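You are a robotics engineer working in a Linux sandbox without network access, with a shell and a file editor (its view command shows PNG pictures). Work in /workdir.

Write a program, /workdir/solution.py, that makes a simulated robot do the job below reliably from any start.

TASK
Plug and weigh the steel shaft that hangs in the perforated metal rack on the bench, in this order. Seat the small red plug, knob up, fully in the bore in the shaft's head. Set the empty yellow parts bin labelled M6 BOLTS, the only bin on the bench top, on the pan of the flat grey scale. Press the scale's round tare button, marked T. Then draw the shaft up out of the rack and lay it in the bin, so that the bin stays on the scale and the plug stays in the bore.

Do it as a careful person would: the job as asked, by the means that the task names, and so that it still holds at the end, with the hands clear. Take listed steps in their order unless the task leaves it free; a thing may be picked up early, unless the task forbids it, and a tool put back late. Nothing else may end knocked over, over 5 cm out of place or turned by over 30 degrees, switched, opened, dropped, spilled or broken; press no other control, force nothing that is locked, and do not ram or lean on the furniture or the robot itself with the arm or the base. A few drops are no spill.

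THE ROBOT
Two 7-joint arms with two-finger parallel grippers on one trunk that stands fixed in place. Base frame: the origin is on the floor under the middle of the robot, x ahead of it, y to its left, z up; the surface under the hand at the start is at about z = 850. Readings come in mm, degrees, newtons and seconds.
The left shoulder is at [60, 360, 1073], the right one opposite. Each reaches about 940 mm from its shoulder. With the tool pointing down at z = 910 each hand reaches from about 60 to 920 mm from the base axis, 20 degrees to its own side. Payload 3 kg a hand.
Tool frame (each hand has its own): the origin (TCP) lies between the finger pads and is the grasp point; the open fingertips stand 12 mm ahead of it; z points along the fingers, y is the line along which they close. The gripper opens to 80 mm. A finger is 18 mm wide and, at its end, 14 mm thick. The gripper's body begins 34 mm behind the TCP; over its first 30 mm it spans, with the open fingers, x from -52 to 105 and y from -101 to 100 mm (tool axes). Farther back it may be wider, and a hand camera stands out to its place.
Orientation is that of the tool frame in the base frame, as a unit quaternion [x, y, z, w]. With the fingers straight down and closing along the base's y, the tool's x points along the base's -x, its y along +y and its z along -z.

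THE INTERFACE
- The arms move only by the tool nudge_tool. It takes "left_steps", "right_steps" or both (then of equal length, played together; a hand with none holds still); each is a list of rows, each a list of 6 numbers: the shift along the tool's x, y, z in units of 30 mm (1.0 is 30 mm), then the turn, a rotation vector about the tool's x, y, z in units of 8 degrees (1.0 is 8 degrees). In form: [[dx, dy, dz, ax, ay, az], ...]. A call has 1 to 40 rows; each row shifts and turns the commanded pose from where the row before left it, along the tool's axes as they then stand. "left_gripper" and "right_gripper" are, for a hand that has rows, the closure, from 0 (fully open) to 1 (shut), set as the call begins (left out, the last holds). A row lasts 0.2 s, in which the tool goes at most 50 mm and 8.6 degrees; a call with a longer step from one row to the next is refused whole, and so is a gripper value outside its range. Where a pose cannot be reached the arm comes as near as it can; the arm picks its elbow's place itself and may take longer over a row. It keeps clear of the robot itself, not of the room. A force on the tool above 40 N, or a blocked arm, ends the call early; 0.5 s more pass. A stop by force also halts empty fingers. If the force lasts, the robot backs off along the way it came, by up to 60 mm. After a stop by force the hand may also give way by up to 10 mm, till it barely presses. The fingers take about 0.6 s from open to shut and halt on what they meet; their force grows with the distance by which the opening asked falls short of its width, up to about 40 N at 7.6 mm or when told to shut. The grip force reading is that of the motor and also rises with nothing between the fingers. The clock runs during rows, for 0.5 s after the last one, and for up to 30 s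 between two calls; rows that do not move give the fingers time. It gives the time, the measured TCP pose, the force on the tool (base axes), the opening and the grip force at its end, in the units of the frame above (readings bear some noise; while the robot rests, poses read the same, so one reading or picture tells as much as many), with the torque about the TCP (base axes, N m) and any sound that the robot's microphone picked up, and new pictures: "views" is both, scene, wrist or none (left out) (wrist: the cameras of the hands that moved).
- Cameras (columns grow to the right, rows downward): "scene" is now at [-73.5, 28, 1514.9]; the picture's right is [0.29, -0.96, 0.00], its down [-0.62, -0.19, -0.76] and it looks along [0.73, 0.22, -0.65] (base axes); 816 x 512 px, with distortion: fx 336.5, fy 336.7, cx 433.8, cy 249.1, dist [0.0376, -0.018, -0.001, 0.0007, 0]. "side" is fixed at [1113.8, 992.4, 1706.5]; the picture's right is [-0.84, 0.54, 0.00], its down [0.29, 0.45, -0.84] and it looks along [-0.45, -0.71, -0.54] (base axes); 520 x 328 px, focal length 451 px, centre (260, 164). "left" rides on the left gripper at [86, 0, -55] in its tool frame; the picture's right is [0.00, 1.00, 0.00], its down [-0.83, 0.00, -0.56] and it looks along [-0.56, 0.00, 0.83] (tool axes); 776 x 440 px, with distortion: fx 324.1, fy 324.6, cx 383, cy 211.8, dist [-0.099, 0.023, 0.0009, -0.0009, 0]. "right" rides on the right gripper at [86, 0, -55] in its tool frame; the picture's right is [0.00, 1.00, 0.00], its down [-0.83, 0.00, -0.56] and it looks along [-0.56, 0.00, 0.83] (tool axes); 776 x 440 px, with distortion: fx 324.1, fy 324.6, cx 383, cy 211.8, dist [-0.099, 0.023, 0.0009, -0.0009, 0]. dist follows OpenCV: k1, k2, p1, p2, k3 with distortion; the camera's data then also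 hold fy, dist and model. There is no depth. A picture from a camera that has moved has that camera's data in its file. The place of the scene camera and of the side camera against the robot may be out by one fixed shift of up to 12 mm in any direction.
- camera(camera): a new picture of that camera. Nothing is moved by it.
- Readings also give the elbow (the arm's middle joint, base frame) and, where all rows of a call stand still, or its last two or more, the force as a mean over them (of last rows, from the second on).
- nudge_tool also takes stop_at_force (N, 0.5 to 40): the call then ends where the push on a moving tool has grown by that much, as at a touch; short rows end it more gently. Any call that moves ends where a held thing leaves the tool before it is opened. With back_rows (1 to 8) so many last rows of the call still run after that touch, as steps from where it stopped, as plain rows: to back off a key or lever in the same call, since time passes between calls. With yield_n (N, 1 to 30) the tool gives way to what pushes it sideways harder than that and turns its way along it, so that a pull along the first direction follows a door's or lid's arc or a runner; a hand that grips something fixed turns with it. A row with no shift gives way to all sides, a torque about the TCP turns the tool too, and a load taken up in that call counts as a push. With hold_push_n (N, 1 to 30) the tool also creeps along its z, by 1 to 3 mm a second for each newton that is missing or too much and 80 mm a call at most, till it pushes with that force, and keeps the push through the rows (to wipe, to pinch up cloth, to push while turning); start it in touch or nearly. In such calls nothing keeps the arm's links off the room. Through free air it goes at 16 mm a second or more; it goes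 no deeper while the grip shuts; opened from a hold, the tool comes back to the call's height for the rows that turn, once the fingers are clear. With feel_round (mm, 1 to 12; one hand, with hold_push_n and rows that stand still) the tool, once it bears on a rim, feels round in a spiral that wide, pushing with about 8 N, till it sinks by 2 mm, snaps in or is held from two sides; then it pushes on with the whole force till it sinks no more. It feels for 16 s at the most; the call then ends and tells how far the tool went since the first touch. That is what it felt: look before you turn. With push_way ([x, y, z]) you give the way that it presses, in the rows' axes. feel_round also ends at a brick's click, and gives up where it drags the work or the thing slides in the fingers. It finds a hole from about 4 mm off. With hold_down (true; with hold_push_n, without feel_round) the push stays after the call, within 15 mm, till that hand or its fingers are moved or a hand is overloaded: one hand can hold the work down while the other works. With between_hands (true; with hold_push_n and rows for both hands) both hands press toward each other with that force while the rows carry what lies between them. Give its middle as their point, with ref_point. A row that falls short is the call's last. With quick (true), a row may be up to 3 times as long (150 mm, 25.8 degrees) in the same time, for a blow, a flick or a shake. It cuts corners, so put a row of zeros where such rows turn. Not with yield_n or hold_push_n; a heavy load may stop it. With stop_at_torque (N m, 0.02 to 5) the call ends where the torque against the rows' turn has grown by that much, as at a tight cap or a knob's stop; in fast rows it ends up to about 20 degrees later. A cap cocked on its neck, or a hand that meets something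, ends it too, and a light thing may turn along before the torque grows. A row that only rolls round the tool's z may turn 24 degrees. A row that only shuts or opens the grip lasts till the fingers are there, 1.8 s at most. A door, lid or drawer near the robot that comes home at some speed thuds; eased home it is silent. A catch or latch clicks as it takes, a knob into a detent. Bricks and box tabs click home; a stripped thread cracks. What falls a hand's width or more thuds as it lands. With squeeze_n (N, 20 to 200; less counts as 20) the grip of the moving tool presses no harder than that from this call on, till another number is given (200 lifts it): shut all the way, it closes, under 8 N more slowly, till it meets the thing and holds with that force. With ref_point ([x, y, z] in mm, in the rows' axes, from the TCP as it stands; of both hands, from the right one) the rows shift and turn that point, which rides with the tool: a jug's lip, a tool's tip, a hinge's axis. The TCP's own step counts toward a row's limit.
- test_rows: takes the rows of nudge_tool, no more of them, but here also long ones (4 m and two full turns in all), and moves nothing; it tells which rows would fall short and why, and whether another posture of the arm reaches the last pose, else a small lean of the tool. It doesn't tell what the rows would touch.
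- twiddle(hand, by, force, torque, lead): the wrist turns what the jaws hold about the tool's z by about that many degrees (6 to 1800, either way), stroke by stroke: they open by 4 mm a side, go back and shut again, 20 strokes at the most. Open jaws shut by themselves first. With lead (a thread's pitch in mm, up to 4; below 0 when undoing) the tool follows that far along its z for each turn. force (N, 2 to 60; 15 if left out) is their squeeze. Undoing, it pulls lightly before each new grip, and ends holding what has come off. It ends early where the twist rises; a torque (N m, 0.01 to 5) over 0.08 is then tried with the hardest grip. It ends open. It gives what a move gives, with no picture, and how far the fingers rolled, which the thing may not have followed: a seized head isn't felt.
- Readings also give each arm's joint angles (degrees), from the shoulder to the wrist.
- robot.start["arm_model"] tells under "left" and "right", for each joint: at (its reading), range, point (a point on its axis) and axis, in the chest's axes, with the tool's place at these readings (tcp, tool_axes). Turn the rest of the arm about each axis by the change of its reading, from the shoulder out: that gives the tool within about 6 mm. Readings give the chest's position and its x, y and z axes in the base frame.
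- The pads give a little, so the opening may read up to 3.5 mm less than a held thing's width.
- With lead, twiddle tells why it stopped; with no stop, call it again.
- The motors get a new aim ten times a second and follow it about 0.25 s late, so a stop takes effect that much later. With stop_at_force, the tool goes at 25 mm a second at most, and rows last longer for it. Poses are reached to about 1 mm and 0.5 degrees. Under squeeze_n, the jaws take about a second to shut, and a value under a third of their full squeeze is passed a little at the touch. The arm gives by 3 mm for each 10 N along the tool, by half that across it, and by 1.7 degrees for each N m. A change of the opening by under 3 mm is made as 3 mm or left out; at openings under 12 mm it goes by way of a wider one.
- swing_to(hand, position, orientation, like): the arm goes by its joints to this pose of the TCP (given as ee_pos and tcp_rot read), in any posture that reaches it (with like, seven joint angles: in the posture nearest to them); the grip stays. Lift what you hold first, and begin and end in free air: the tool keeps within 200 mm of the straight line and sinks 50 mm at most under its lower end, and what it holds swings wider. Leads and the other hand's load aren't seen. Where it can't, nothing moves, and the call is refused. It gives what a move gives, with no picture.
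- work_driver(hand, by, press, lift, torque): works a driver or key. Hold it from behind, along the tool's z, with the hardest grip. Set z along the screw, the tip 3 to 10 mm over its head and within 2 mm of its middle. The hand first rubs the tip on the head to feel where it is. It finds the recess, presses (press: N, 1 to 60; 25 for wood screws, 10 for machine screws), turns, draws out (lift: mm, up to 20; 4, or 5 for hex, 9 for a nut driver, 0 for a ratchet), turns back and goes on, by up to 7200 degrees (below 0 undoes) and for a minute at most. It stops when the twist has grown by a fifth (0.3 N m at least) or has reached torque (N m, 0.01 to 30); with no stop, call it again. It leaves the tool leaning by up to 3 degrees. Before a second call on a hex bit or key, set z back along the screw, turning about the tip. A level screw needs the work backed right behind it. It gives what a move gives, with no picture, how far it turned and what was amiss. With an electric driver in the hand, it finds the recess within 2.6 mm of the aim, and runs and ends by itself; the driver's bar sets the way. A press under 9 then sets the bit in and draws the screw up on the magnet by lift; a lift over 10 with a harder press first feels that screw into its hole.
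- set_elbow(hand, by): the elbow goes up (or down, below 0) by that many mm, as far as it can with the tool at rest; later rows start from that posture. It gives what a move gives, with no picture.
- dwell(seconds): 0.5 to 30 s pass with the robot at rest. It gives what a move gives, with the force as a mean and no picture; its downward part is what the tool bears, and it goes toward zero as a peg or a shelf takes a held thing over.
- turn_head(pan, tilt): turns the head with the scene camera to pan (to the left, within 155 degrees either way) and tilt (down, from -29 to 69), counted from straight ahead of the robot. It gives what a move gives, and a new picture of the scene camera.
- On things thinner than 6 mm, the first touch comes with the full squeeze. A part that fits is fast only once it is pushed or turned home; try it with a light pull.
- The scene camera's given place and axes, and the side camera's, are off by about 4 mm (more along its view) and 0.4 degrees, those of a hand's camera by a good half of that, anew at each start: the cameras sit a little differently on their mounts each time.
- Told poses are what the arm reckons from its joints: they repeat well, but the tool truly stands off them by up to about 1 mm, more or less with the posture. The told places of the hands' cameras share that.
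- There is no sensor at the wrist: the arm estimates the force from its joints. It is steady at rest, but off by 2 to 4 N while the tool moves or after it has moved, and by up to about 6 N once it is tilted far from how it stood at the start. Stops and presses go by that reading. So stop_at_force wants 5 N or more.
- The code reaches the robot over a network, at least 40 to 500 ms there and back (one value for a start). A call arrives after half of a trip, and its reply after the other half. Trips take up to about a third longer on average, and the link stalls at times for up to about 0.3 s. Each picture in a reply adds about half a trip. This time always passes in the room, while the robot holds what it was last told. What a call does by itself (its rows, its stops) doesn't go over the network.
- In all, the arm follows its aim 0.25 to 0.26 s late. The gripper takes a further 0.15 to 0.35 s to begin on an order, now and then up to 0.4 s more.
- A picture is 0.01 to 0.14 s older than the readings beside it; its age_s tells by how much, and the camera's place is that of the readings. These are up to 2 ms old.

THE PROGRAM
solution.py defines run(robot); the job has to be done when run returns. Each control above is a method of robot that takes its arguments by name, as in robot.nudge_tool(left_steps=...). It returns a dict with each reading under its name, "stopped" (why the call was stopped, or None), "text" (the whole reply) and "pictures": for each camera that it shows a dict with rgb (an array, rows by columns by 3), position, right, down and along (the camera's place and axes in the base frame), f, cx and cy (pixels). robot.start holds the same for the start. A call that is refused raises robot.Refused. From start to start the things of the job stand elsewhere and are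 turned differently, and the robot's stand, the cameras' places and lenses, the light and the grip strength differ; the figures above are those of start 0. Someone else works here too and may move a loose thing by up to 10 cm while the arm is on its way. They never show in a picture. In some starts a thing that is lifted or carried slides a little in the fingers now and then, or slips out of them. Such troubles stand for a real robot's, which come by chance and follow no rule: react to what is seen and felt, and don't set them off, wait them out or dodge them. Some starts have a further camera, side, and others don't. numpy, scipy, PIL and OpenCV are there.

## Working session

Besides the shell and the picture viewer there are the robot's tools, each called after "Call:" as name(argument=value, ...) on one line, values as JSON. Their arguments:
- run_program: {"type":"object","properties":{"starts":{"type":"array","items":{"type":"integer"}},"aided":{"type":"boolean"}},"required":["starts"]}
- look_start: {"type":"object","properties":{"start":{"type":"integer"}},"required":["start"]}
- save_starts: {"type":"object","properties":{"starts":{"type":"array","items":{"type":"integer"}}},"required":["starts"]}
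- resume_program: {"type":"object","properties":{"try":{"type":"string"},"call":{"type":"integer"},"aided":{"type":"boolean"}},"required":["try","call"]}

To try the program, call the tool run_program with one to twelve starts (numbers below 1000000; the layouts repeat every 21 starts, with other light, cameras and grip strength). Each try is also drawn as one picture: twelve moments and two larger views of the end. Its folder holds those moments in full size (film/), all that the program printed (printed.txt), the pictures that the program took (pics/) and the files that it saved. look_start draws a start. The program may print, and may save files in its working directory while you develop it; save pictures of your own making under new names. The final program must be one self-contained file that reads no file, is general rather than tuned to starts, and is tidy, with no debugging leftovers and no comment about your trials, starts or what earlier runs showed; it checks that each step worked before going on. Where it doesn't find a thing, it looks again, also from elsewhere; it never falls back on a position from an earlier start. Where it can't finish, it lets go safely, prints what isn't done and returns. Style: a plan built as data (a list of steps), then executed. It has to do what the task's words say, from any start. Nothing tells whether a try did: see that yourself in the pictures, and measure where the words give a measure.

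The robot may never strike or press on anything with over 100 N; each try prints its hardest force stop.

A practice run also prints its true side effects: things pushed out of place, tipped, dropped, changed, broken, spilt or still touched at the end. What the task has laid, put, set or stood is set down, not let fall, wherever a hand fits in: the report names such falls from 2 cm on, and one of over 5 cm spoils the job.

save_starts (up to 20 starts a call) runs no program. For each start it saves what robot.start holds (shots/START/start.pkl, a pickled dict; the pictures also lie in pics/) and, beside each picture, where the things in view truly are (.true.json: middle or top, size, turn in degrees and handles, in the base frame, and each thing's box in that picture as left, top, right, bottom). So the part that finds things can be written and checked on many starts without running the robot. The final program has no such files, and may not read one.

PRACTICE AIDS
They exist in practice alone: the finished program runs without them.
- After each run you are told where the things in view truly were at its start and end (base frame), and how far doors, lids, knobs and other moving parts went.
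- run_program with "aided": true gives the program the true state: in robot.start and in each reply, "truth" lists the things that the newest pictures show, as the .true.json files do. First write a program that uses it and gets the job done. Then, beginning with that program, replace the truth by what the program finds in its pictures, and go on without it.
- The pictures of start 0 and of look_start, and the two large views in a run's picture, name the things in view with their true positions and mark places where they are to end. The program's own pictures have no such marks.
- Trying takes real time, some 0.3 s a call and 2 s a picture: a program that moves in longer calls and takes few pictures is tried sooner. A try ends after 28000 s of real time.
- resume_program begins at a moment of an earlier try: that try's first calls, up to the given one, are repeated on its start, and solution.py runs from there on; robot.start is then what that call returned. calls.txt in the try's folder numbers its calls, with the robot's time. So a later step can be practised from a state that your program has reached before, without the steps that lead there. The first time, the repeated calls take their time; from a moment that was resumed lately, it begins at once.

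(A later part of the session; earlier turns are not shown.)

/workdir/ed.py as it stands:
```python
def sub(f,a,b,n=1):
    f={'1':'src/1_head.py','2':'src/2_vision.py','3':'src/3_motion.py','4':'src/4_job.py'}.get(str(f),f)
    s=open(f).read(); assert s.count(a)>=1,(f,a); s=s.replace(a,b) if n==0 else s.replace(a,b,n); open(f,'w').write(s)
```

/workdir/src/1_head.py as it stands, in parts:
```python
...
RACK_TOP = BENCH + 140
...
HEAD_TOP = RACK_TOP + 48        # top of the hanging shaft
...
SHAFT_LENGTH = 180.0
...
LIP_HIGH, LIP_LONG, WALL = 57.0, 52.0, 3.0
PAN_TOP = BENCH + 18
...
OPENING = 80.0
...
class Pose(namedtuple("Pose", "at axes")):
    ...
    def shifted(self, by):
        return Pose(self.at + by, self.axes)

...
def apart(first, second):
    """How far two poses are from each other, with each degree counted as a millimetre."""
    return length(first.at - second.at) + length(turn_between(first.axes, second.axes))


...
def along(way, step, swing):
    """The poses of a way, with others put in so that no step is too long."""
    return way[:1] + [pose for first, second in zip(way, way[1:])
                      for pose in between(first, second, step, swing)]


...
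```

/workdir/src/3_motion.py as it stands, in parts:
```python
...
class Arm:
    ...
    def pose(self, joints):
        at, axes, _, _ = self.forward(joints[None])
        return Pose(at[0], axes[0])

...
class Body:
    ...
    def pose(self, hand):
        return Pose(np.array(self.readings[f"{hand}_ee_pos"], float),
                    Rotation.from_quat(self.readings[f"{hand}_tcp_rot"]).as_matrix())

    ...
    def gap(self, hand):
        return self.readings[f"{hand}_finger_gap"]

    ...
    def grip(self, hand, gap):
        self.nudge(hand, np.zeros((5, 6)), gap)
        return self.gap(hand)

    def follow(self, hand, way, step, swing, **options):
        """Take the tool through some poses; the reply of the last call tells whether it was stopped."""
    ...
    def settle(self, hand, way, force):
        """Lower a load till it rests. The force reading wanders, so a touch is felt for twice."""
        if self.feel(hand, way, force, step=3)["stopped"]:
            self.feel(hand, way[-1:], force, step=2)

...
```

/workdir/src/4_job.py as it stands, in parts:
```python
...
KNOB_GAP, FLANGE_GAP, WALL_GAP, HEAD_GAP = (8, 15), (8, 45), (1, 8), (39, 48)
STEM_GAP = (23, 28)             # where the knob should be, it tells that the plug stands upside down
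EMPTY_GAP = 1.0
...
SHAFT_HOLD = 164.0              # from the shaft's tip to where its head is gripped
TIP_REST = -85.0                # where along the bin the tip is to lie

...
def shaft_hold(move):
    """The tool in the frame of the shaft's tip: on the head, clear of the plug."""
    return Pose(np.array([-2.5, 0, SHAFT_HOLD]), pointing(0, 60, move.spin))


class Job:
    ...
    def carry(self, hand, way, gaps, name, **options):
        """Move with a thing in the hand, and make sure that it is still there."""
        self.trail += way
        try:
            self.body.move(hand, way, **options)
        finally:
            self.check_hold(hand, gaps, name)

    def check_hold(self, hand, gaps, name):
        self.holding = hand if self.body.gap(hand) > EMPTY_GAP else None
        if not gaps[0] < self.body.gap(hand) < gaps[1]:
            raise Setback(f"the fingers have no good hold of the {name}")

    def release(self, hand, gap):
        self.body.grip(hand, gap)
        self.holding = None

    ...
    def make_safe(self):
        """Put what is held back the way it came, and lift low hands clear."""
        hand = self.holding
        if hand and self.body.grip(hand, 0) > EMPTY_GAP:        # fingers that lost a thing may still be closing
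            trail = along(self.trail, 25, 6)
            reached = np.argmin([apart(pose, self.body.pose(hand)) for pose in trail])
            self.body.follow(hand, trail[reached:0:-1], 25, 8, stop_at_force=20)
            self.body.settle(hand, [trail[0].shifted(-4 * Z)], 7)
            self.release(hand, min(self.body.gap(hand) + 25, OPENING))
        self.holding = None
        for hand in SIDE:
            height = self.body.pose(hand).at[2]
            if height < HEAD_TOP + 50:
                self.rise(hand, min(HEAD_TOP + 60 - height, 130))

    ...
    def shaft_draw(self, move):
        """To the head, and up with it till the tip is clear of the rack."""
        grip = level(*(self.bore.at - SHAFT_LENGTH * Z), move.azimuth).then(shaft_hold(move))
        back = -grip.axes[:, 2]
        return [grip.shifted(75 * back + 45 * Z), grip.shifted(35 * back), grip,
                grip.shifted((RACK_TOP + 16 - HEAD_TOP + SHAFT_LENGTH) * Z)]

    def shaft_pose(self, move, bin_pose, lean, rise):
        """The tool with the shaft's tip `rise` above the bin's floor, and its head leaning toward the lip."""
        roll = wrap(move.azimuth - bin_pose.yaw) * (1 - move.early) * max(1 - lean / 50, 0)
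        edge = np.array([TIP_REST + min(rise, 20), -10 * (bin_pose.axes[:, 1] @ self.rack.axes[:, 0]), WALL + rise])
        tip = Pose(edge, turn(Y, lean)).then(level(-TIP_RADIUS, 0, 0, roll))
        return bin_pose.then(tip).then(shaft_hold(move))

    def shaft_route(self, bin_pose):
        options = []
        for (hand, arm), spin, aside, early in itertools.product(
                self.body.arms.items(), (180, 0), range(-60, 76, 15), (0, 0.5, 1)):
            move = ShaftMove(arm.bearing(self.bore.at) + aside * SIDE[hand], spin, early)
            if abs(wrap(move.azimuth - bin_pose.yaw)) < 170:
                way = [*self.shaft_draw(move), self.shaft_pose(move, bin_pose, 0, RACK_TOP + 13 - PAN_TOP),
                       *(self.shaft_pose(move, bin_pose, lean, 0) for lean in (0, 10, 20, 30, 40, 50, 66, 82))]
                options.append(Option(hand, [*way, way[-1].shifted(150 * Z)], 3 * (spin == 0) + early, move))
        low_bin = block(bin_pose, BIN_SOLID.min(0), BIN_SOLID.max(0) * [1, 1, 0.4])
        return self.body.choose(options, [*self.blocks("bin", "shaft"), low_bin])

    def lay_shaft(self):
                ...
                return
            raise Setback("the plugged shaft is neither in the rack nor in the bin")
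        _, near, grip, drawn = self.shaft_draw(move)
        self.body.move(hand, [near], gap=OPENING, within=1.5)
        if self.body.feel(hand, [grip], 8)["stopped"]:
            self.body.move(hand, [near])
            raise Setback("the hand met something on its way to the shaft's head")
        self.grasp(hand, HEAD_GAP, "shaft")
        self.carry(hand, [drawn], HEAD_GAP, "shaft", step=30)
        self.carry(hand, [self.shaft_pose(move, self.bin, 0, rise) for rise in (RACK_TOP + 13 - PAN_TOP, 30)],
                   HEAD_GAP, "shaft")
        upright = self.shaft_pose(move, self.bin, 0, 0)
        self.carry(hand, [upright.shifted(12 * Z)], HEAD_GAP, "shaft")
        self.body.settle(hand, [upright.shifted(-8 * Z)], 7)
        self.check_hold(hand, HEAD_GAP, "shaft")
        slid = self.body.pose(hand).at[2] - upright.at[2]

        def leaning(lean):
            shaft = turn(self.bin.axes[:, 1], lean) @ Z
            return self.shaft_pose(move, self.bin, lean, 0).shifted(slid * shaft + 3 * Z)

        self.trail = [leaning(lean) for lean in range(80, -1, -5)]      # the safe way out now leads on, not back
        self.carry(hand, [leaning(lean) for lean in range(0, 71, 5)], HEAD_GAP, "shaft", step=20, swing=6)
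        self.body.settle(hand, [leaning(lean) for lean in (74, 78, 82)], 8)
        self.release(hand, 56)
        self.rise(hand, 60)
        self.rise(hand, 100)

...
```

```bash
cd /workdir && sed -n 305,480p src/4_job.py
```

```text
        known, self.plug = self.plug, None
        self.plug = self.locate("plug", known, lambda picture: self.plug_spots(picture)[:2], close_up)

    def plug_way(self, move):
        """From above the plug, by the grip and the carry, to above where it was put."""
        grip = self.plug.then(level(0, 0, 0, move.pick)).then(move.hold)
        waist = self.plug.place(PLUG_WAIST * Z)
        spot = {"bore": self.bore.at - STEM[1] * Z, "pan": self.scale.at, "spot": np.r_[waist[:2], self.floor(waist)]}
        put = resting_plug(*spot[move.goal], move.put, move.lean).then(move.hold)
        away = Z - move.slant * grip.axes[:, 2] * [1, 1, 0]
        over, lifted = put.shifted(30 * Z), grip.shifted((45 if move.slant else 30) * away)
        if move.steep:
            height = max(lifted.at[2], over.at[2]) + (0 if move.goal == "bore" else 70)
            path = [Pose(np.r_[end.at[:2], height], end.axes) for end in (lifted, over)]
        else:
            front = over.shifted(self.rack.axes @ [-95, -60, 0]) if move.goal == "bore" else over
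            half = between(lifted, front, length(front.at - lifted.at) / 2 + 1, 360)[0]
            path = [half.shifted(min(lifted.at[2] - half.at[2], 0) / 2 * Z), front]
        near = grip.shifted(34 * away)
        return [near.shifted(66 * Z), near, grip, lifted, *path, over, put, put.shifted(100 * Z)]

    def upright_moves(self, hand, goal, steep):
        """The ways to take a standing plug by its knob, with their costs."""
        arm = self.body.arms[hand]
        start, end = arm.bearing(self.plug.at), arm.bearing((self.bore if goal == "bore" else self.scale).at)
        holds = [(tilt, 180) for tilt in ((15, 30, 45, 60) if self.plug_is_askew() else (15, 30, 45))]
        holds += [] if goal == "bore" else [(0, 180), (10, 0), (24, 0), (33, 0)]
        for (tilt, spin), pick, put in itertools.product(holds, (0, 25, -25, 50, -50, 80, -80), (0, 25, -25, 50)):
            yield (PlugMove(knob_hold(tilt, spin), start + pick * SIDE[hand], goal, end + put * SIDE[hand], 0, steep,
                            4 * (spin == 0)),
                   abs(tilt - 28) / 8 + (abs(pick) + abs(put)) / 60 + 8 * (spin == 0))

    def righting_moves(self, _hand, goal, steep):
        """The ways to turn a plug onto its foot or, where that is too far, part way and with the knob this way."""
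        leans = (TIPPING, ON_KNOB) if is_upturned(self.plug) else (ON_STEM,) if self.plug.lean > TIPPING else (0, 22)
        for lean, tilt, spin, twist in itertools.product(leans, range(11, -56, -11), (0, 180), range(-180, 180, 45)):
            put = self.plug.yaw + twist
            yield (PlugMove(flange_hold(self.plug.lean, 0, tilt, spin), 0, goal, put, lean, steep),
                   abs(twist) / 60 + (lean - leans[0]) / 8 + (abs(wrap(put - 180)) / 20 if lean >= ON_STEM else 0))

    def fetching_moves(self, _hand, goal, steep, back=6):
        """The ways to bring a lying plug into the open with its knob this way, gripped as it comes."""
        holds = [(0, 180), (35, 180), (20, 0), (26, 0)]
        for azimuth, (tilt, spin), put in itertools.product(range(-90, 91, 15), holds, range(0, 360, 45)):
            aside = self.rack.yaw + azimuth - self.plug.yaw
            hold = flange_hold(self.plug.lean, aside, tilt, spin, back)
            yield (PlugMove(hold, 0, goal, put, self.plug.lean, steep, 4 * (spin == 0)),
                   5 * abs(math.sin(math.radians(2 * aside))) + abs(put - 180) / 20 + back - 6)

    def plug_route(self):
        """Into the bore if one hand can do that; else to where the next attempt can take it better."""
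        if self.knob_is_up():
            stages = [(self.upright_moves, "bore"), (self.upright_moves, "pan")]
        else:
            stages = [(self.righting_moves, "spot"), (self.righting_moves, "pan"), (self.fetching_moves, "pan"),
                      (partial(self.fetching_moves, back=OVER_SCALE), "pan")]
        blocks = self.blocks("bin", "shaft") + self.bin_walls() if self.in_bin(self.plug.at) else self.blocks("shaft")
        carries = (False, True) if self.plug.at[2] < RACK_TOP else [True]
        for least, (moves, goal), steep in itertools.product((4, 0), stages, carries):
            options = [Option(hand, self.plug_way(move), cost, move)
                       for hand in SIDE for move, cost in moves(hand, goal, steep)]
            route = self.body.choose([option for option in options if self.plug_has_room(option)], blocks, least)
            if route:
                return route
        return None

    def plug_has_room(self, option):
        """The open fingertips land on nothing higher than the plug's floor, and a low carry keeps off the bin."""
        grip, path = option.way[2], np.array([pose.at for pose in option.way[3:-2]])
        tips = grip.place([[x, y, 12] for x in (-11, 11) for y in (-41, -22, 22, 41)])
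        trail = np.linspace(path[:-1], path[1:], 8).reshape(-1, 3) - 18 * Z
        return (all(self.floor(tip) < tip[2] for tip in tips)
                and (option.choice.steep or room_to([self.bin_block()], trail, 26) > 0))

    def room_at_plug(self):
        """How far the bin is from the plug; below 0 with the plug in it."""
        return room_to([self.bin_block()], self.plug.place([PLUG_WAIST * Z]), 0)

    def make_room(self):
        """Set the bin aside if it leaves no good way to the plug."""
        self.view_bin()
        route = self.plug_route()
        aside = self.room_at_plug() > 0 and (route is None or route.score < 5) and self.room_route()
        if aside:
            self.move_bin(aside)

    def sight_bore(self, route):
        """Place the bore as the hand's camera shows it from where the plug will be offered to it."""
        hand, over = route.hand, route.way[-3]
        self.begin(Route(hand, route.way[::-1], None, self.body.arms[hand].after(route.joints, route.way), 0))
        self.body.move(hand, [over], gap=OPENING)
        self.bore = find_bore(self.body.picture(hand), self.bore.at, 30) or self.bore
        self.rise(hand, 70)

    def hover_over_plug(self, route):
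        """Whether the plug, followed a little way from just above, is seen twice in one place."""
        self.begin(route)
        for _ in range(5):
            self.body.move(route.hand, [self.plug_way(route.choice)[1]], gap=PLUG_OPENING)
            known, self.plug = self.plug, self.plug_in(self.body.picture(route.hand), self.plug)
            if self.plug is None or apart(self.plug, known) > 25:
                break
            if apart(self.plug, known) < (20 if self.plug_is_askew() else 2.5):     # a lean shows only roughly
                return True
        return False

    def approach_plug(self):
        """Bring a hand just above the plug, by a new route if it looks different from there; gives the route."""
        self.view_plug()
        if self.room_at_plug() < HAND_ROOM:
            self.make_room()
        for _ in range(2):
            route = self.plug_route()
            if route is None:
                raise Setback("no arm can take the plug")
            if route.choice.goal == "bore":
                self.sight_bore(route)
            if self.hover_over_plug(route):
                return route
            if self.plug is None:
                break
            self.rise(route.hand, 66)
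        raise Setback("the plug is not where it was")

    def take_plug(self, hand, move, gaps):
        """Grip the plug where the last look showed it, and give the way from there on."""
        _, near, grip, *way = self.plug_way(move)
        self.body.move(hand, [near.shifted((grip.at - near.at) / 4)], within=1.2)
        touched = self.body.feel(hand, [grip], 8)["stopped"]
        if touched and (move.goal == "bore" or length(self.body.pose(hand).at - grip.at) > 10):
            raise Setback("the fingers met something on their way down to the plug")
        try:
            self.grasp(hand, gaps, "plug")
        finally:
            if self.knob_is_up() and STEM_GAP[0] < self.body.gap(hand) < STEM_GAP[1]:
                self.plug = upturned_plug(*self.plug.at)
        return way

    def seat_plug(self):
        route = self.approach_plug()
        hand, move = route.hand, route.choice
        gaps = KNOB_GAP if self.knob_is_up() else FLANGE_GAP
        *path, put, above = self.take_plug(hand, move, gaps)
        try:
            self.carry(hand, path, gaps, "plug")
            if move.goal == "bore":
                self.insert_plug(hand, move.hold)
            else:
                self.body.settle(hand, [put.shifted(-4 * Z)], 5)
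            self.check_hold(hand, gaps, "plug")
        except Setback:
            self.plug = None
            raise
        self.plug = self.body.pose(hand).then(move.hold.inverse())
        self.release(hand, PLUG_OPENING)
        self.rise(hand, 30)
        self.body.move(hand, [above])

    def insert_plug(self, hand, hold):
        """Dip an edge of the cocked plug into the bore, slide it to the wall, straighten the plug and push it home."""
        body, side = self.body, SIDE[hand]
        for error in ((0, 0), (0, side), (2.2, 0), (-2.2, 0), (0, -2 * side)):
            self.rise(hand, 30)         # away from its reflection in the head
            self.check_hold(hand, KNOB_GAP, "plug")
            tool = body.pose(hand)
            held = find_held_plug(body.picture(hand), tool, hold) or tool.then(hold.inverse())
            bore, grasp = level(*self.bore.at, held.yaw).then(level(*error, 0)), held.inverse().then(tool)

            def offered(slide, height, share):
                return bore.then(cocked_plug(side, slide, height, share)).then(grasp)

            def foot():
                return bore.local(body.pose(hand).then(grasp.inverse()).at)[2]

            def press_along(*way):
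```

```bash
cd /workdir && cat /tmp/gaps.py; cat sm.sh lg.sh mk.sh dev/logger.py; ls runs | tail -20; tail -40 runs/050_start3000/log.txt | cut -c1-260
```

```text
import re,glob,json,numpy as np
T={}
for i in range(21):
    for f in glob.glob(f'shots/{i}/pics/*.true.json'):
        for t in json.load(open(f))['things']:
            if t['name']=='steel shaft': T[i]=np.array(t['centre'][:2])
rows=[]
for d in sorted(glob.glob('runs/0[2-5]*/log.txt')):
    run=int(d[5:8]); s=int(re.search(r'start(\d+)',d).group(1))
    if run<25: continue
    L=open(d).read().split('\n'); 
    for k,l in enumerate(L):
        if 'lay_shaft>grasp>grip' in l:
            P=lambda l:np.array([float(x) for x in re.search(r' [lr] \[([^\]]*)\]',l).group(1).split()])
            prev=[x for x in L[k-4:k] if 'lay_shaft>move' in x]
            if not prev: continue
            p=P(l); dirn=(p-P(prev[-1]))[:2]; dirn/=np.linalg.norm(dirn)
            off=(p[:2]-T[s%21]); a=off@dirn; b=off@[-dirn[1],dirn[0]]
            g=[]; zt=None
            for x in L[k:k+14]:
                if '!!!' in x or 'release' in x: break
                m=re.search(r' g([\d.]+)',x)
                if m and 't=' in x: g.append(float(m.group(1)))
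                if 'settle>feel' in x and zt is None: zt=P(x)[2]
            rows.append((a,b,p[2],zt or 0,g,d[5:-8]))
rows.sort(key=lambda r:r[0])
a=np.array([r[0] for r in rows]); print(len(rows),a.mean(),a.std(),np.std([r[1] for r in rows]))
for r in rows:
    g=[x for x in r[4] if x>1]
    if r in rows[:14] or r in rows[-5:] or max(g)-min(g)>0.45 or (r[3] and abs(r[3]-1035.3)>2.5): print('%5.1f %5.1f %6.1f %6.1f'%r[:4],r[4],r[5])
# sm.sh prefix : one summary per run
for d in runs/$1*; do echo "== $d $(grep -c . $d/log.txt) lines; $(grep -E '^ *[0-9]+ t=' $d/log.txt | tail -1 | cut -c1-10)"; grep -E '!!!|REFUSED|test row|-> None \(|thud|left the tool|STOP.*(40|block)' $d/log.txt | grep -v -E 'choose\(|!!! Done' | sed -E 's/\|J[^|]*\|//; s/F\[[^]]*\]//; s/ +/ /g' | cut -c1-200 | head -${2:-12}; done
# lg.sh run [from] [to]: log without swings
sed -E "$([ -z "$J" ] && echo "s/ \|J[^|]*\|//;")"'s/_run_code>//; s/STOP stopped in row [0-9]+ \((left|right) hand\): /STOP /; s/the force on the tool changed by as much as was asked.*( heard: click)?/touch\1/; s/ camera \{.camera.: / /' runs/$1/log.txt | grep -v -E 'travel>swing .* dJ[0-9]$|swing>swing .* dJ[0-9]$' | awk -v a=${2:-0} -v b=${3:-9999} '/^ *[0-9]+ t=/{n=$1} n>=a&&n<=b' | cut -c1-170
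cd /workdir; cat src/[1-4]*.py > solution.py; [ "$1" = clean ] || cat dev/logger.py >> solution.py; python3 -m py_compile solution.py && wc solution.py


# ---- dev logger
import sys, time, traceback
np.set_printoptions(precision=1, suppress=True, linewidth=220)
_LOG = open("log.txt", "w")
_T = {}
_N = [0]
def _log(*a):
    print(*a, file=_LOG, flush=True)
def _p(p):
    if p is None: return "None"
    return f"{p.at} yaw {p.yaw:.1f}" + ("" if p.lean < 0.3 else f" lean {p.lean:.1f}")
_NAMES = {'red bore plug': 'plug', 'steel shaft': 'shaft', 'yellow parts bin': 'bin', 'kitchen scale pan': 'pan'}
def _truth(r):
    for t in r.get("truth") or []:
        n = _NAMES.get(t.get("name"))
        if n:
            v = (np.round(t.get("centre", t.get("top")), 1).tolist(), t.get("yaw"), t.get("tilt"))
            old = _T.get(n)
            if old is None or length(np.array(old[0]) - v[0]) > 0.9 or abs((old[1] or 0) - (v[1] or 0)) > 1:
                _log("          TRUE", n, *v)
                _T[n] = v
_call = Body.call
def _logged(self, control, **a):
    if not _N[0]: _truth(self.robot.start)
    _N[0] += 1
    try:
        r = _call(self, control, **a)
    except Setback as e:
        _log("  REFUSED", control, e); raise
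    who = [f.name for f in traceback.extract_stack()[:-1] if f.name not in ("call", "nudge", "follow", "run", "perform", "<module>", "wrapped", "_logged", "<lambda>")][-3:]
    h = a.get("hand") or next((k[:-6] for k in a if k.endswith("_steps")), None)
    s = f"{_N[0]:3d} t={self.readings.get('clock', 0):.0f} {'>'.join(who)}"
    if control == "test_rows":
        s += " test " + str(r.get(h + " hand would fall short", "ok"))[:230]
    elif h:
        p = self.pose(h)
        s += f" {h[0]} {p.at} F{np.array(r[h + '_force'])} g{r[h + '_finger_gap']}"
        if control == "swing_to": s += f" dJ{abs(self.joints(h) - a["like"]).max():.0f}"
        else: s += " |J" + ",".join(f"{v:.0f}" for v in self.joints(h)) + "|"
        if r["stopped"]: s += " STOP " + r["stopped"][:110]
        i = r["text"].find("heard")
        if i >= 0: s += " " + r["text"][i:i + 60].split("\n")[0]
    else:
        s += f" {control} {a}"
    _log(s); _truth(r)
    return r
Body.call = _logged
def _wrap(name):
    f = globals()[name]
    def wrapped(*a, **k):
        t = time.process_time(); r = f(*a, **k)
        _log(f"      {name} -> {_p(r) if isinstance(r, Pose) else r} ({time.process_time() - t:.1f}s)")
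        return r
    globals()[name] = wrapped
for _n in [n for n in list(globals()) if n.startswith(("find_", "refit_")) or n in ("text_width", "shows_laid_plug")]:
    _wrap(_n)
_best = best_pose
def best_pose(fits, least):
    if fits: _log(f"        share {max(f.share for f in fits):.2f}/{least}")
    return _best(fits, least)
_choose = Body.choose
def _chosen(self, options, *a, **k):
    t = time.process_time(); r = _choose(self, options, *a, **k)
    if r is None or r.choice is not None:
        _log(f"      choose({len(options)}) ->", r and (r.hand, round(r.score), " ".join(f"{k}={v:.0f}" if isinstance(v, (float, int)) else f"{k}={v.yaw:.0f}/{v.lean:.0f}@{v.at}" if isinstance(v, Pose) else f"{k}={v}" for k, v in r.choice._asdict().items())), f"({time.process_time() - t:.1f}s)")
    return r
Body.choose = _chosen
_print = print
def print(*a, **k):
    _print(*a, **k)
    if "file" not in k: _print("!!!", *a, file=_LOG, flush=True)
046_start9
047_start16
048_start19
049_start10
049_start15
049_start3
050_start3000
050_start3001
050_start3002
050_start3003
050_start3004
050_start3005
050_start3006
050_start3007
050_start3008
050_start3009
050_start3010
050_start3011
051_start3000
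052_start3000
280 t=522 travel>travel>swing l [ 108.7  156.1 1681.5] F[ 1.  -0.1 -5.8] g50.1 dJ0
281 t=524 travel>swing>swing r [ 470.6 -108.2 1379.5] F[-2.1  0.3 -0.3] g25.1 dJ0
282 t=527 travel>travel>swing r [ 258.9   96.6 1025.6] F[-0.9  1.3 -0.8] g25.1 dJ5
283 t=527 close_up>inspect>picture camera {'camera': 'right'}
      find_scale -> [423.1  74.2 868. ] yaw 1.0 (0.5s)
      text_width -> 48.0 (0.0s)
!!! lay the shaft in the bin: the plugged shaft is neither in the rack nor in the bin
284 t=530 attempt>make_safe>rise r [ 257.9   96.7 1097.8] F[-1.6 -0.5 -1.5] g25.1 |J77,-4,4,124,-43,78,-60|
      choose(108) -> ('right', 17, 'azimuth=-10 spin=180 early=0') (0.9s)
285 t=534 travel>travel>swing l [ 269.9  360.2 1681.4] F[ 0.9  1.5 -1.6] g50.1 dJ0
286 t=536 travel>travel>swing r [ 352.3  102.1 1154.2] F[-1.   1.2  0.1] g25.1 dJ0
287 t=536 close_up>inspect>picture camera {'camera': 'right'}
        share 0.91/0.65
      find_bin -> [434.9  90.5 868. ] yaw -93.1 (0.1s)
288 t=540 travel>travel>swing r [ 530.   295.6 1104.5] F[-2.4  1.9 -0.8] g25.1 dJ1
289 t=540 lay_shaft>begin>can_follow test ok
290 t=540 attempt>lay_shaft>picture camera {'camera': 'right'}
291 t=544 travel>swing>swing r [ 615.9 -136.5 1481.7] F[-1.5  1.8  0.2] g25.1 dJ6
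292 t=547 travel>travel>swing r [ 270.4 -359.5 1680.7] F[-1.8  1.4 -2.9] g25.1 dJ0
293 t=549 travel>travel>swing l [ 575.7  298.2 1188.2] F[0.6 0.  0.1] g50.1 dJ2
294 t=549 lay_shaft>inspect>picture camera {'camera': 'left'}
      find_bore -> None (0.0s)
295 t=551 travel>travel>swing l [ 430.6   93.4 1167.4] F[-1.3  0.7  1.3] g50.1 dJ16
296 t=551 close_up>inspect>picture camera {'camera': 'left'}
        share 0.94/0.65
      find_bin -> [436.2  87.  868. ] yaw -93.2 (0.1s)
297 t=551 lay_shaft>shaft_is_in_bin>picture camera {'camera': 'left'}
      shows_laid_plug -> False (0.1s)
298 t=555 travel>travel>swing l [ 213.6  215.6 1680.5] F[ 1.4  2.  -3.6] g50.1 dJ1
299 t=558 travel>swing>swing r [ 462.9 -112.1 1399.5] F[-1.4  1.8 -2.6] g25.1 dJ0
300 t=560 travel>travel>swing r [ 285.9   71.  1036.7] F[ 1.3 -1.3  0.1] g25.1 dJ2
301 t=560 close_up>inspect>picture camera {'camera': 'right'}
      find_scale -> [421.1  74.  868. ] yaw 2.1 (0.6s)
      text_width -> 48.0 (0.0s)
!!! lay the shaft in the bin: the plugged shaft is neither in the rack nor in the bin
302 t=563 attempt>make_safe>rise r [ 285.5   71.7 1097.2] F[ 1.  -1.4 -1.4] g25.1 |J57,-9,3,124,9,70,55|
303 t=566 travel>travel>swing l [ 269.9  359.5 1681.1] F[ 0.8  1.  -1.5] g50.1 dJ0
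304 t=569 travel>swing>swing r [ 443.  -120.8 1425.6] F[-0.9  0.5 -2.9] g25.1 dJ0
305 t=570 travel>travel>swing r [ 269.3 -358.7 1681.2] F[-0.3  2.4 -1.3] g25.1 dJ0
!!! Not done: lay the shaft in the bin
```

```bash
cd /workdir && sh lg.sh 050_start3000 78 112; echo; for r in 051_start3000 052_start3000; do echo == $r; ls runs/$r; head -30 runs/$r/log.txt | cut -c1-200; cat runs/$r/printed.txt | head -20; done
```

```text
 78 t=151 attempt>press_tare>move r [319.1  14.2 895.5] F[-1.5  1.7 -0.8] g0.0
 79 t=154 attempt>press_tare>feel r [319.1  14.4 884.1] F[-1.8  0.8  1.2] g0.0 STOP touch
 80 t=155 attempt>press_tare>rise r [319.6  14.5 908.6] F[-1.5  0.4 -0.3] g0.0
 81 t=157 attempt>press_tare>move r [308.2  13.9 995.7] F[-2.2  1.6 -1.9] g0.0
 82 t=159 attempt>press_tare>grip r [308.4  14.1 995.7] F[-2.2  1.4 -2. ] g79.8
 85 t=164 close_up>inspect>picture 'right'}
      find_scale -> [423.1  76.1 868. ] yaw 2.1 (0.7s)
      text_width -> 28.5 (0.0s)
      choose(114) -> ('right', 19, 'azimuth=5 spin=180 early=0') (1.1s)
 88 t=170 close_up>inspect>picture 'right'}
        share 0.92/0.65
      find_bin -> [433.8  74.7 868. ] yaw -89.6 (0.1s)
 91 t=176 lay_shaft>begin>can_follow test ok
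 92 t=176 attempt>lay_shaft>picture 'right'}
 93 t=178 attempt>lay_shaft>move r [ 564.3  280.6 1039.7] F[-2.   1.2 -1.5] g79.8
 94 t=180 attempt>lay_shaft>feel r [ 593.7  284.4 1021.1] F[-2.9  1.4 -1.5] g79.8
 95 t=182 lay_shaft>grasp>grip r [ 594.4  283.3 1021.3] F[-3.2 -0.5 -1.4] g43.2
 96 t=184 lay_shaft>carry>move r [ 593.3  284.  1169.5] F[-3.4  0.3 -9.4] g42.6
 97 t=188 lay_shaft>carry>move r [ 420.5  147.7 1065.5] F[ -2.8   1.7 -11.4] g37.6
!!! lay the shaft in the bin: the fingers have no good hold of the shaft
 98 t=189 attempt>make_safe>grip r [ 420.5  147.7 1065.5] F[ -2.9   1.6 -11.4] g37.6
 99 t=191 attempt>make_safe r [ 421.7  148.2 1093.2] F[-3.   1.7 -1.6] g13.7 STOP the held thing left the tool; the commanded pose is now the measured one
100 t=200 make_safe>settle>feel r [ 508.8  216.  1053.6] F[-3.3  1.9 -1.7] g0.0
101 t=209 make_safe>settle>feel r [ 591.   280.5 1016.6] F[-1.3  1.5 -1.1] g0.0
102 t=211 make_safe>release>grip r [ 591.   280.5 1016.7] F[-1.3  1.5 -1.1] g25.1
103 t=213 attempt>make_safe>rise r [ 590.7  281.  1098.2] F[-2.6  1.8 -0.4] g25.1
      choose(114) -> ('right', 19, 'azimuth=-10 spin=180 early=0') (1.2s)
106 t=219 close_up>inspect>picture 'right'}
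        share 0.93/0.65
      find_bin -> [435.8  88.8 868. ] yaw -93.2 (0.1s)
109 t=224 lay_shaft>begin>can_follow test ok
110 t=224 attempt>lay_shaft>picture 'right'}

== 051_start3000
calls.txt
film
film.png
pics
printed.txt
solution.py
Traceback (most recent call last):
  File "solution.py", line 4, in run
    print(r["right_ee_pos"], r["right_finger_gap"], r["right_force"], r["right_moment"])
          ~^^^^^^^^^^^^^^^^
KeyError: 'right_ee_pos'
== 052_start3000
calls.txt
film
film.png
pics
printed.txt
solution.py
Traceback (most recent call last):
  File "solution.py", line 4, in run
    print(r["right_ee_pos"], r["right_finger_gap"], r["right_force"], r["right_moment"])
          ~^^^^^^^^^^^^^^^^
KeyError: 'right_ee_pos'head: cannot open 'runs/051_start3000/log.txt' for reading: No such file or directory
head: cannot open 'runs/052_start3000/log.txt' for reading: No such file or directory
```

```bash
cd /workdir && python3 /tmp/gaps.py; grep -l "good hold of the shaft\|lay the shaft in the bin: .*left the tool" runs/0[2-5]*/log.txt
```

```text
159 -2.677884127591676 1.6990138317434764 1.1423368634440987
 -7.0   1.4 1022.8 1036.6 [43.2, 43.2, 43.2, 43.2, 43.2, 43.2, 43.0, 43.0] 044_start2023
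 -6.8  -0.7 1021.8 1035.5 [43.2, 43.2, 43.2, 43.2, 43.2, 43.2, 43.2, 43.2, 43.2] 044_start2018
 -5.9   0.7 1022.1 1042.2 [43.4, 43.1, 43.1, 43.1, 43.1, 43.1, 43.1, 43.1, 43.1] 035_start63
 -5.5  -0.7 1022.2    0.0 [43.2] 034_start19
 -5.5  -0.4 1021.9 1034.6 [43.4, 43.4, 43.4, 43.4, 43.4, 43.4, 43.3] 049_start10
 -5.5   1.8 1021.3    0.0 [43.2, 42.6, 37.6] 050_start3000
 -5.4   0.1 1022.2 1035.3 [43.2, 43.2, 43.2, 43.2, 43.2, 43.2, 43.2, 43.2, 43.2] 028_start37
 -5.4  -2.0 1022.0    0.0 [43.2, 0.0] 034_start10
 -5.4  -0.1 1021.9 1035.3 [43.4, 43.4, 43.4, 43.4, 43.4, 43.4, 43.2, 43.2, 43.2] 041_start2006
 -5.3  -0.1 1021.9 1034.8 [43.2, 43.2, 43.2, 43.2, 43.2, 43.2, 43.2, 43.2, 43.2] 042_start16
 -5.3   0.3 1022.2    0.0 [43.3, 0.0] 034_start10
 -5.3   0.7 1022.4 1035.7 [43.1, 43.1, 43.1, 43.1, 43.1, 43.1, 43.1, 43.1, 43.1] 028_start34
 -5.2  -2.0 1022.5 1035.3 [43.5, 43.5, 43.5, 43.5, 43.5, 43.5, 43.5, 43.5, 43.5] 032_start46
 -5.2  -0.3 1021.7 1041.3 [43.2, 43.2, 43.2, 43.2, 43.2, 43.2] 034_start10
 -5.0  -0.8 1022.4 1038.0 [43.2, 43.2, 43.2, 43.2, 43.2, 43.2, 43.2, 43.2] 041_start2009
 -4.6   0.4 1022.4 1041.1 [43.4, 43.4, 43.4, 43.4, 43.4, 43.4, 43.4, 43.4] 031_start85
 -4.6  -0.3 1022.3 1037.9 [43.5, 43.5, 43.2, 43.2, 43.2, 43.2, 43.2, 43.2, 43.2] 027_start27
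 -4.3   0.6 1022.3 1030.6 [43.5, 43.2, 43.2, 43.2, 43.2, 43.2, 43.2, 43.2, 43.2] 027_start31
 -4.2  -1.4 1022.6 1038.0 [43.2, 43.2, 43.2, 43.2, 43.2, 43.2, 43.2, 43.2, 43.2] 034_start10
 -4.2  -0.2 1023.0 1042.1 [43.2, 43.2, 43.2, 43.2, 43.2, 43.2, 43.2, 43.2] 026_start13
 -3.8  -1.7 1022.9 1039.3 [43.4, 43.4, 43.4, 43.4, 43.4, 43.4, 43.4] 049_start15
 -3.4   2.0 1022.1 1040.4 [43.5, 43.5, 43.2, 43.2, 43.2, 43.2, 43.2, 43.2] 042_start14
 -3.1  -0.5 1022.5 1043.8 [43.1, 42.8, 43.1, 43.1, 43.1, 43.1, 43.1, 43.1] 046_start12
 -2.8  -0.9 1022.1 1039.9 [43.2, 43.2, 43.2, 43.2, 43.2, 43.2, 43.2, 43.2] 045_start7
 -2.8   1.5 1022.2    0.0 [43.2, 23.0] 042_start14
 -2.8  -2.2 1022.2 1040.6 [43.4, 43.4, 43.3, 43.3, 43.3, 43.3, 43.3, 43.3] 041_start2005
 -2.2   1.9 1022.8 1042.0 [43.5, 43.5, 43.2, 43.2, 43.2, 43.2, 43.2, 43.2] 042_start9
 -2.2  -0.5 1022.3 1043.9 [43.5, 43.2, 43.2, 43.2, 43.2, 43.2, 43.2] 045_start7
 -2.2  -0.9 1023.7 1043.2 [43.5, 43.2, 43.2, 43.2, 43.2, 43.2, 43.2, 43.2] 042_start7
 -2.1   0.2 1022.0 1038.9 [43.5, 43.5, 43.0, 43.0, 43.0, 43.0, 43.0, 43.0, 43.0] 026_start16
 -1.8  -0.4 1022.7 1040.6 [43.4, 43.4, 43.2, 43.2, 43.2, 43.2, 43.2, 43.2] 050_start3011
 -1.6   1.2 1022.6 1038.4 [43.5, 43.5, 43.5, 43.5, 43.5, 43.5, 43.5, 43.5, 43.3] 050_start3004
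 -1.4  -1.3 1023.2 1041.6 [43.2, 43.2, 43.2, 43.2, 43.2, 43.2, 43.2, 43.2] 046_start20
 -1.3  -0.1 1022.6 1039.1 [43.4, 43.4, 43.1, 43.2, 43.2, 43.2, 43.2, 43.2, 43.2] 028_start45
 -1.0   1.4 1022.1 1041.2 [43.1, 42.9, 43.1, 43.1, 43.1, 43.1, 43.1, 43.1] 035_start60
 -0.9   2.3 1022.5 1042.8 [43.5, 43.2, 43.2, 43.2, 43.2, 43.2, 43.2, 43.2, 43.2] 027_start24
 -0.8  -0.1 1022.3 1038.4 [43.5, 43.5, 43.5, 43.5, 43.5, 43.5, 43.5, 43.5, 43.5] 045_start1
 -0.6  -0.2 1021.5 1038.1 [43.5, 43.2, 43.2, 43.2, 43.2, 43.2, 43.2, 43.2, 43.2] 050_start3007
 -0.2   1.7 1022.5 1045.1 [43.5, 43.5, 43.2, 43.2, 43.2, 43.2, 43.2, 43.2] 046_start9
  0.2  -1.1 1022.6 1030.4 [43.2, 43.2, 43.2, 43.2, 43.2, 43.2, 43.2, 43.2, 43.2] 046_start25
  0.6   1.1 1022.1 1035.0 [43.3, 43.3, 43.3, 43.3, 43.3, 43.3, 43.3, 43.3, 43.3] 045_start2
  0.6   2.4 1022.7 1037.7 [43.4, 43.4, 43.4, 43.2, 43.2, 43.2, 43.2, 43.2, 43.2] 027_start22
  0.8  -1.8 1021.8    0.0 [43.2, 0.0] 046_start25
  1.0  -0.2 1022.2 1037.8 [43.3, 43.3, 43.3, 43.3, 43.3, 43.3] 045_start2
  1.0  -0.1 1022.7    0.0 [43.3, 43.3, 43.3] 045_start2
runs/044_start2014/log.txt
runs/046_start12/log.txt
runs/046_start25/log.txt
runs/047_start16/log.txt
runs/050_start3000/log.txt
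```

```bash
cd /workdir && cat > /tmp/e.py <<'EOF'
from ed import sub
sub(4,'''STEM_GAP = (23, 28) ''','''WEAK_GAP = (25, 48)             # the head is at the fingertips, but still held
STEM_GAP = (23, 28) ''')
sub(4,'''TIP_REST = -85.0 ''','''TIP_CARRY = RACK_TOP + 22       # the tip's height on the way, which allows for a slide in the fingers
TIP_REST = -85.0 ''')
sub(4,'''np.array([-2.5, 0, SHAFT_HOLD])''','''np.array([0.5, 0, SHAFT_HOLD])''')
sub(4,'''on the head, clear of the plug."""''','''well round the head, clear of the plug."""''')
sub(4,'''(RACK_TOP + 16 - HEAD_TOP + SHAFT_LENGTH)''','''(TIP_CARRY - HEAD_TOP + SHAFT_LENGTH)''')
sub(4,'''self.shaft_pose(move, bin_pose, 0, RACK_TOP + 13 - PAN_TOP),''','''self.shaft_pose(move, bin_pose, 0, TIP_CARRY - PAN_TOP - WALL),''')
sub(4,'''        self.carry(hand, [drawn], HEAD_GAP, "shaft", step=30)
        self.carry(hand, [self.shaft_pose(move, self.bin, 0, rise) for rise in (RACK_TOP + 13 - PAN_TOP, 30)],
                   HEAD_GAP, "shaft")
        upright = self.shaft_pose(move, self.bin, 0, 0)
        self.carry(hand, [upright.shifted(12 * Z)], HEAD_GAP, "shaft")
        self.body.settle(hand, [upright.shifted(-8 * Z)], 7)
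        self.check_hold(hand, HEAD_GAP, "shaft")
''','''        self.carry(hand, [drawn], self.body.gap(hand) + np.array([-0.5, 2]), "shaft", step=30)      # as it was taken
        self.lower_shaft(hand, move)

    def lower_shaft(self, hand, move):
        """Stand the drawn shaft's tip in the bin, and lean the shaft over till it lies."""
        upright = self.shaft_pose(move, self.bin, 0, 0)
        way = [self.shaft_pose(move, self.bin, 0, rise) for rise in (TIP_CARRY - PAN_TOP - WALL, 30)]
        self.carry(hand, [*way, upright.shifted(16 * Z)], WEAK_GAP, "shaft")
        self.body.settle(hand, [upright.shifted(-8 * Z)], 7)
        self.check_hold(hand, WEAK_GAP, "shaft")
''')
sub(4,'''for lean in range(0, 71, 5)], HEAD_GAP''','''for lean in range(0, 71, 5)], WEAK_GAP''')
sub(4,'''        hand = self.holding
        if hand and self.body.grip(hand, 0) > EMPTY_GAP:        # fingers that lost a thing may still be closing
            trail = along(self.trail, 25, 6)
            reached = np.argmin([apart(pose, self.body.pose(hand)) for pose in trail])
            self.body.follow(hand, trail[reached:0:-1], 25, 8, stop_at_force=20)
            self.body.settle(hand, [trail[0].shifted(-4 * Z)], 7)
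            self.release(hand, min(self.body.gap(hand) + 25, OPENING))
''','''        hand = self.holding
        if hand and self.still_holds(hand):
            trail = along(self.trail, 25, 6)
            reached = np.argmin([apart(pose, self.body.pose(hand)) for pose in trail])
            stopped = self.body.follow(hand, trail[reached:0:-1], 25, 8, stop_at_force=20)["stopped"]
            if self.still_holds(hand):
                rest, here = trail[0].shifted(-4 * Z), self.body.pose(hand)
                self.body.settle(hand, [here.shifted((rest.at - here.at) * Z) if stopped else rest], 7)
                self.release(hand, min(self.body.gap(hand) + 25, OPENING))
''')
sub(4,'''    def release(self, hand, gap):''','''    def still_holds(self, hand):
        """Fingers that have lost a thing may still be closing, so they are given time."""
        return self.body.grip(hand, 0) > EMPTY_GAP

    def release(self, hand, gap):''')
sub(4,'''"""Put what is held back the way it came, and lift low hands clear."""''','''"""Put what is held back the way it came, or down where that way is barred, and lift low hands clear."""''')
EOF
PYTHONPATH=. python3 /tmp/e.py && sh mk.sh && awk 'length>120' src/*.py; cat tp.py | head -50; time python3 tp.py
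```

```text
 1678 10168 84377 solution.py
# offline planner test with true places
import json,pickle,glob,time,sys
exec(''.join(open(f).read() for f in sorted(glob.glob('src/[1234]*.py'))))
np.set_printoptions(precision=1,suppress=True,linewidth=200)
def truth(i):
    T={}
    for f in glob.glob(f'shots/{i}/pics/*.true.json'):
        for t in json.load(open(f))['things']: T[t['name']]=t
    return T
class Fake:
    def __init__(s,i): s.start=pickle.load(open(f'shots/{i}/start.pkl','rb'))
def job(i):
    T=truth(i); j=Job(Fake(i)); sh=np.array(T['steel shaft']['centre'])
    j.rack=level(sh[0]+125,sh[1]+40,RACK_TOP); j.bore=level(*sh[:2],HEAD_TOP); j.scale=level(*T['kitchen scale pan']['top'])
    b=T['yellow parts bin']; j.bin=level(*b['centre'][:2],BENCH,b['yaw']-90); j.plug=level(*T['red bore plug']['centre'][:2],BENCH)
    for h,a in j.body.arms.items(): j.body.readings[h+'_joint angles']=a.parked(0)
    return j
def show(r):
    if r is None: return 'NONE'
    return r.hand[0]+' %.0f '%r.score+' '.join(f'{k}={v:.0f}' if isinstance(v,(float,int)) else f'{k}={v.yaw:.0f}/{v.lean:.0f}@{v.at[2]:.0f}' if isinstance(v,Pose) else f'{k}={v}' for k,v in (r.choice._asdict().items() if r.choice else []))
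def tryit(f):
    try: return f()
    except Setback as e: return None
if __name__=='__main__':
  for i in map(int,sys.argv[1:]) if sys.argv[1:] else range(21):
    j=job(i); t=time.time(); r=tryit(j.plug_route); print(i,j.bore.at[:2],'PLUG',show(r),'%.1fs'%(time.time()-t))
    if r and r.choice.goal=='pan': j.plug=j.scale; print('      then',show(tryit(j.plug_route)))
    print('    LAY',[show(j.shaft_route(j.scale.then(level(*BIN_AT,lip)))) for lip in (90,-90)])
    for k in range(3):
        t=time.time(); r=tryit(j.bin_route); print('    BIN %.0f'%j.bin.yaw,show(r),'%.1fs'%(time.time()-t))
        if r is None: break
        j.bin=r.choice.goal
        if j.bin.at[2]>860: break
    aims = [(pointing(j.scale.yaw + aside, tilt, spin), abs(aside) / 5 + abs(tilt - 30) / 10) for aside, tilt, spin in itertools.product((0, 8, -8), (22, 28, 35, 45), (0, 180))]
    print('    TARE',show(j.body.choose([Option(hand, j.tare_way(axes), cost, None) for hand in SIDE for axes, cost in aims], j.blocks("scale"))))
0 [800. 182.] PLUG l 19 hold=-180/150@36 pick=-23 goal=bore put=-14 lean=0 steep=0 slant=0 0.7s
    LAY ['l 12 azimuth=16 spin=180 early=0', 'r 11 azimuth=21 spin=180 early=0']
    BIN 82 l 32 wall=1 spin=180 tilt=0 goal=90/0@868 sweep=8 under_way=None higher=0 2.4s
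    TARE l 18 
1 [ 550. -368.] PLUG r 10 hold=-180/165@35 pick=-132 goal=bore put=-51 lean=0 steep=0 slant=0 0.5s
    LAY ['r 5 azimuth=29 spin=180 early=0', 'r 9 azimuth=-76 spin=180 early=1']
    BIN -161 r 9 wall=1 spin=180 tilt=15 goal=90/0@868 sweep=-109 under_way=0 higher=0 4.4s
    TARE r 2 
2 [650. 232.] PLUG r 19 hold=-180/150@36 pick=-33 goal=bore put=45 lean=0 steep=0 slant=0 0.8s
    LAY ['l 11 azimuth=18 spin=180 early=0', 'r 13 azimuth=0 spin=180 early=0']
    BIN -93 r 34 wall=-1 spin=180 tilt=0 goal=-90/0@868 sweep=3 under_way=None higher=0 2.7s
    TARE l 10 
3 [700. 282.] PLUG l 19 hold=-180/150@36 pick=-7 goal=bore put=18 lean=0 steep=0 slant=0 0.8s
    LAY ['l 11 azimuth=8 spin=180 early=0', 'r 12 azimuth=15 spin=180 early=0']
    BIN -65 l 23 wall=-1 spin=0 tilt=0 goal=-90/0@868 sweep=-25 under_way=None higher=0 2.5s
    TARE r 13 
4 [900. 182.] PLUG r 19 hold=-180/150@36 pick=-27 goal=pan put=26 lean=0 steep=0 slant=0 2.0s
      then l 18 hold=-180/135@36 pick=-5 goal=bore put=-12 lean=0 steep=0 slant=0
    LAY ['l 11 azimuth=18 spin=180 early=0', 'NONE']
    BIN -85 l 18 wall=-1 spin=0 tilt=0 goal=0/0@850 sweep=85 under_way=None higher=0 4.5s
    BIN 0 l 27 wall=1 spin=180 tilt=0 goal=90/0@868 sweep=90 under_way=None higher=0 1.4s
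    TARE l 20 
5 [600.  82.] PLUG l 19 hold=-180/150@36 pick=-10 goal=bore put=-27 lean=0 steep=0 slant=0 0.8s
    LAY ['l 12 azimuth=18 spin=180 early=0', 'r 13 azimuth=9 spin=180 early=0']
    BIN 120 r 24 wall=1 spin=0 tilt=0 goal=90/0@868 sweep=-30 under_way=None higher=0 2.6s
    TARE l 12 
6 [800. 182.] PLUG l 19 hold=-180/150@36 pick=-30 goal=bore put=-14 lean=0 steep=0 slant=0 0.8s
    LAY ['l 12 azimuth=16 spin=180 early=0', 'r 11 azimuth=21 spin=180 early=0']
    BIN 13 l 28 wall=-1 spin=0 tilt=0 goal=-90/0@868 sweep=-103 under_way=None higher=0 2.3s
    TARE l 18 
7 [900. 182.] PLUG r 19 hold=-180/150@36 pick=-27 goal=pan put=26 lean=0 steep=0 slant=0 2.1s
      then l 17 hold=-180/135@36 pick=20 goal=bore put=13 lean=0 steep=0 slant=0
    LAY ['l 11 azimuth=18 spin=180 early=0', 'NONE']
    BIN -109 l 18 wall=-1 spin=180 tilt=0 goal=-180/0@850 sweep=-71 under_way=None higher=0 4.3s
    BIN -180 l 29 wall=1 spin=180 tilt=0 goal=90/0@868 sweep=-90 under_way=None higher=0 1.3s
    TARE l 20 
8 [800. 282.] PLUG l 19 hold=-180/150@36 pick=-2 goal=bore put=-6 lean=0 steep=0 slant=0 0.8s
    LAY ['l 11 azimuth=9 spin=180 early=0', 'l 4 azimuth=-21 spin=0 early=0']
    BIN 118 l 32 wall=1 spin=180 tilt=0 goal=90/0@868 sweep=-28 under_way=None higher=0 1.8s
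    TARE r 17 
9 [550. 232.] PLUG l 19 hold=-180/150@36 pick=-17 goal=bore put=10 lean=0 steep=0 slant=0 0.8s
    LAY ['l 12 azimuth=15 spin=180 early=0', 'r 13 azimuth=5 spin=180 early=0']
    BIN 107 r 32 wall=1 spin=0 tilt=0 goal=90/0@868 sweep=-17 under_way=None higher=0 2.3s
    TARE l 10 
10 [750. 232.] PLUG l 19 hold=-180/150@36 pick=-3 goal=bore put=-11 lean=0 steep=0 slant=0 0.8s
    LAY ['l 11 azimuth=19 spin=180 early=0', 'r 10 azimuth=26 spin=180 early=0']
    BIN 90 l 32 wall=1 spin=180 tilt=0 goal=90/0@868 sweep=0 under_way=None higher=0 2.4s
    TARE r 14 
11 [ 750. -168.] PLUG r 18 hold=-180/150@36 pick=-31 goal=bore put=16 lean=0 steep=0 slant=0 0.5s
    LAY ['NONE', 'r 12 azimuth=1 spin=180 early=0']
    BIN 101 r 9 wall=0 spin=180 tilt=15 goal=-90/0@868 sweep=169 under_way=0 higher=35 5.0s
    TARE r 5 
12 [750. 332.] PLUG l 19 hold=-180/150@36 pick=4 goal=bore put=-2 lean=0 steep=0 slant=0 0.7s
    LAY ['l 11 azimuth=13 spin=180 early=0', 'l 6 azimuth=-17 spin=0 early=0']
    BIN -137 l 23 wall=-1 spin=0 tilt=0 goal=-90/0@868 sweep=47 under_way=None higher=0 1.9s
    TARE r 14 
13 [750. -68.] PLUG r 19 hold=-180/150@36 pick=-60 goal=bore put=23 lean=0 steep=0 slant=0 0.5s
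    LAY ['NONE', 'r 13 azimuth=-7 spin=180 early=0']
    BIN -87 r 34 wall=-1 spin=180 tilt=0 goal=-90/0@868 sweep=-3 under_way=None higher=0 2.4s
    TARE l 20 
14 [750.  82.] PLUG r 19 hold=-180/150@36 pick=-51 goal=bore put=33 lean=0 steep=0 slant=0 0.7s
    LAY ['l 12 azimuth=8 spin=180 early=0', 'r 13 azimuth=3 spin=180 early=0']
    BIN -35 l 32 wall=-1 spin=0 tilt=0 goal=-90/0@868 sweep=-55 under_way=None higher=0 2.3s
    TARE l 18 
15 [ 550. -368.] PLUG r 14 hold=-180/165@35 pick=-138 goal=bore put=-51 lean=0 steep=0 slant=0 0.5s
    LAY ['r 5 azimuth=29 spin=180 early=0', 'r 9 azimuth=-76 spin=180 early=1']
    BIN 100 r 8 wall=0 spin=180 tilt=15 goal=90/0@868 sweep=-10 under_way=None higher=0 6.5s
    TARE r 2 
16 [ 750. -168.] PLUG r 19 hold=-180/150@36 pick=-88 goal=bore put=16 lean=0 steep=0 slant=0 0.5s
    LAY ['NONE', 'r 12 azimuth=1 spin=180 early=0']
    BIN -44 r 32 wall=-1 spin=0 tilt=0 goal=-90/0@868 sweep=-46 under_way=None higher=0 1.8s
    TARE r 5 
17 [550.  32.] PLUG l 19 hold=-180/150@36 pick=-42 goal=bore put=-9 lean=0 steep=0 slant=0 0.7s
    LAY ['l 12 azimuth=-4 spin=180 early=0', 'l 11 azimuth=11 spin=180 early=0']
    BIN 100 l 22 wall=0 spin=180 tilt=15 goal=90/0@868 sweep=-10 under_way=None higher=0 7.0s
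    TARE l 11 
18 [600. 282.] PLUG l 19 hold=-180/150@36 pick=-14 goal=bore put=-8 lean=0 steep=0 slant=0 0.8s
    LAY ['l 11 azimuth=22 spin=180 early=0', 'r 13 azimuth=5 spin=180 early=0']
    BIN -69 r 33 wall=-1 spin=180 tilt=0 goal=-90/0@868 sweep=-21 under_way=None higher=0 2.3s
    TARE r 10 
19 [600.  82.] PLUG l 19 hold=-180/150@36 pick=-69 goal=bore put=-27 lean=0 steep=0 slant=0 0.7s
    LAY ['l 12 azimuth=18 spin=180 early=0', 'r 13 azimuth=9 spin=180 early=0']
    BIN -113 r 20 wall=-1 spin=180 tilt=-15 goal=-90/0@868 sweep=23 under_way=None higher=0 5.8s
    TARE l 12 
20 [800.  82.] PLUG l 19 hold=-180/150@36 pick=-2 goal=bore put=-21 lean=0 steep=0 slant=0 0.8s
    LAY ['l 12 azimuth=9 spin=180 early=0', 'r 13 azimuth=1 spin=180 early=0']
    BIN -11 l 32 wall=-1 spin=0 tilt=0 goal=-90/0@868 sweep=-79 under_way=None higher=0 2.5s
    TARE l 20 
real	2m9.090s
user	2m3.524s
sys	0m0.267s
```

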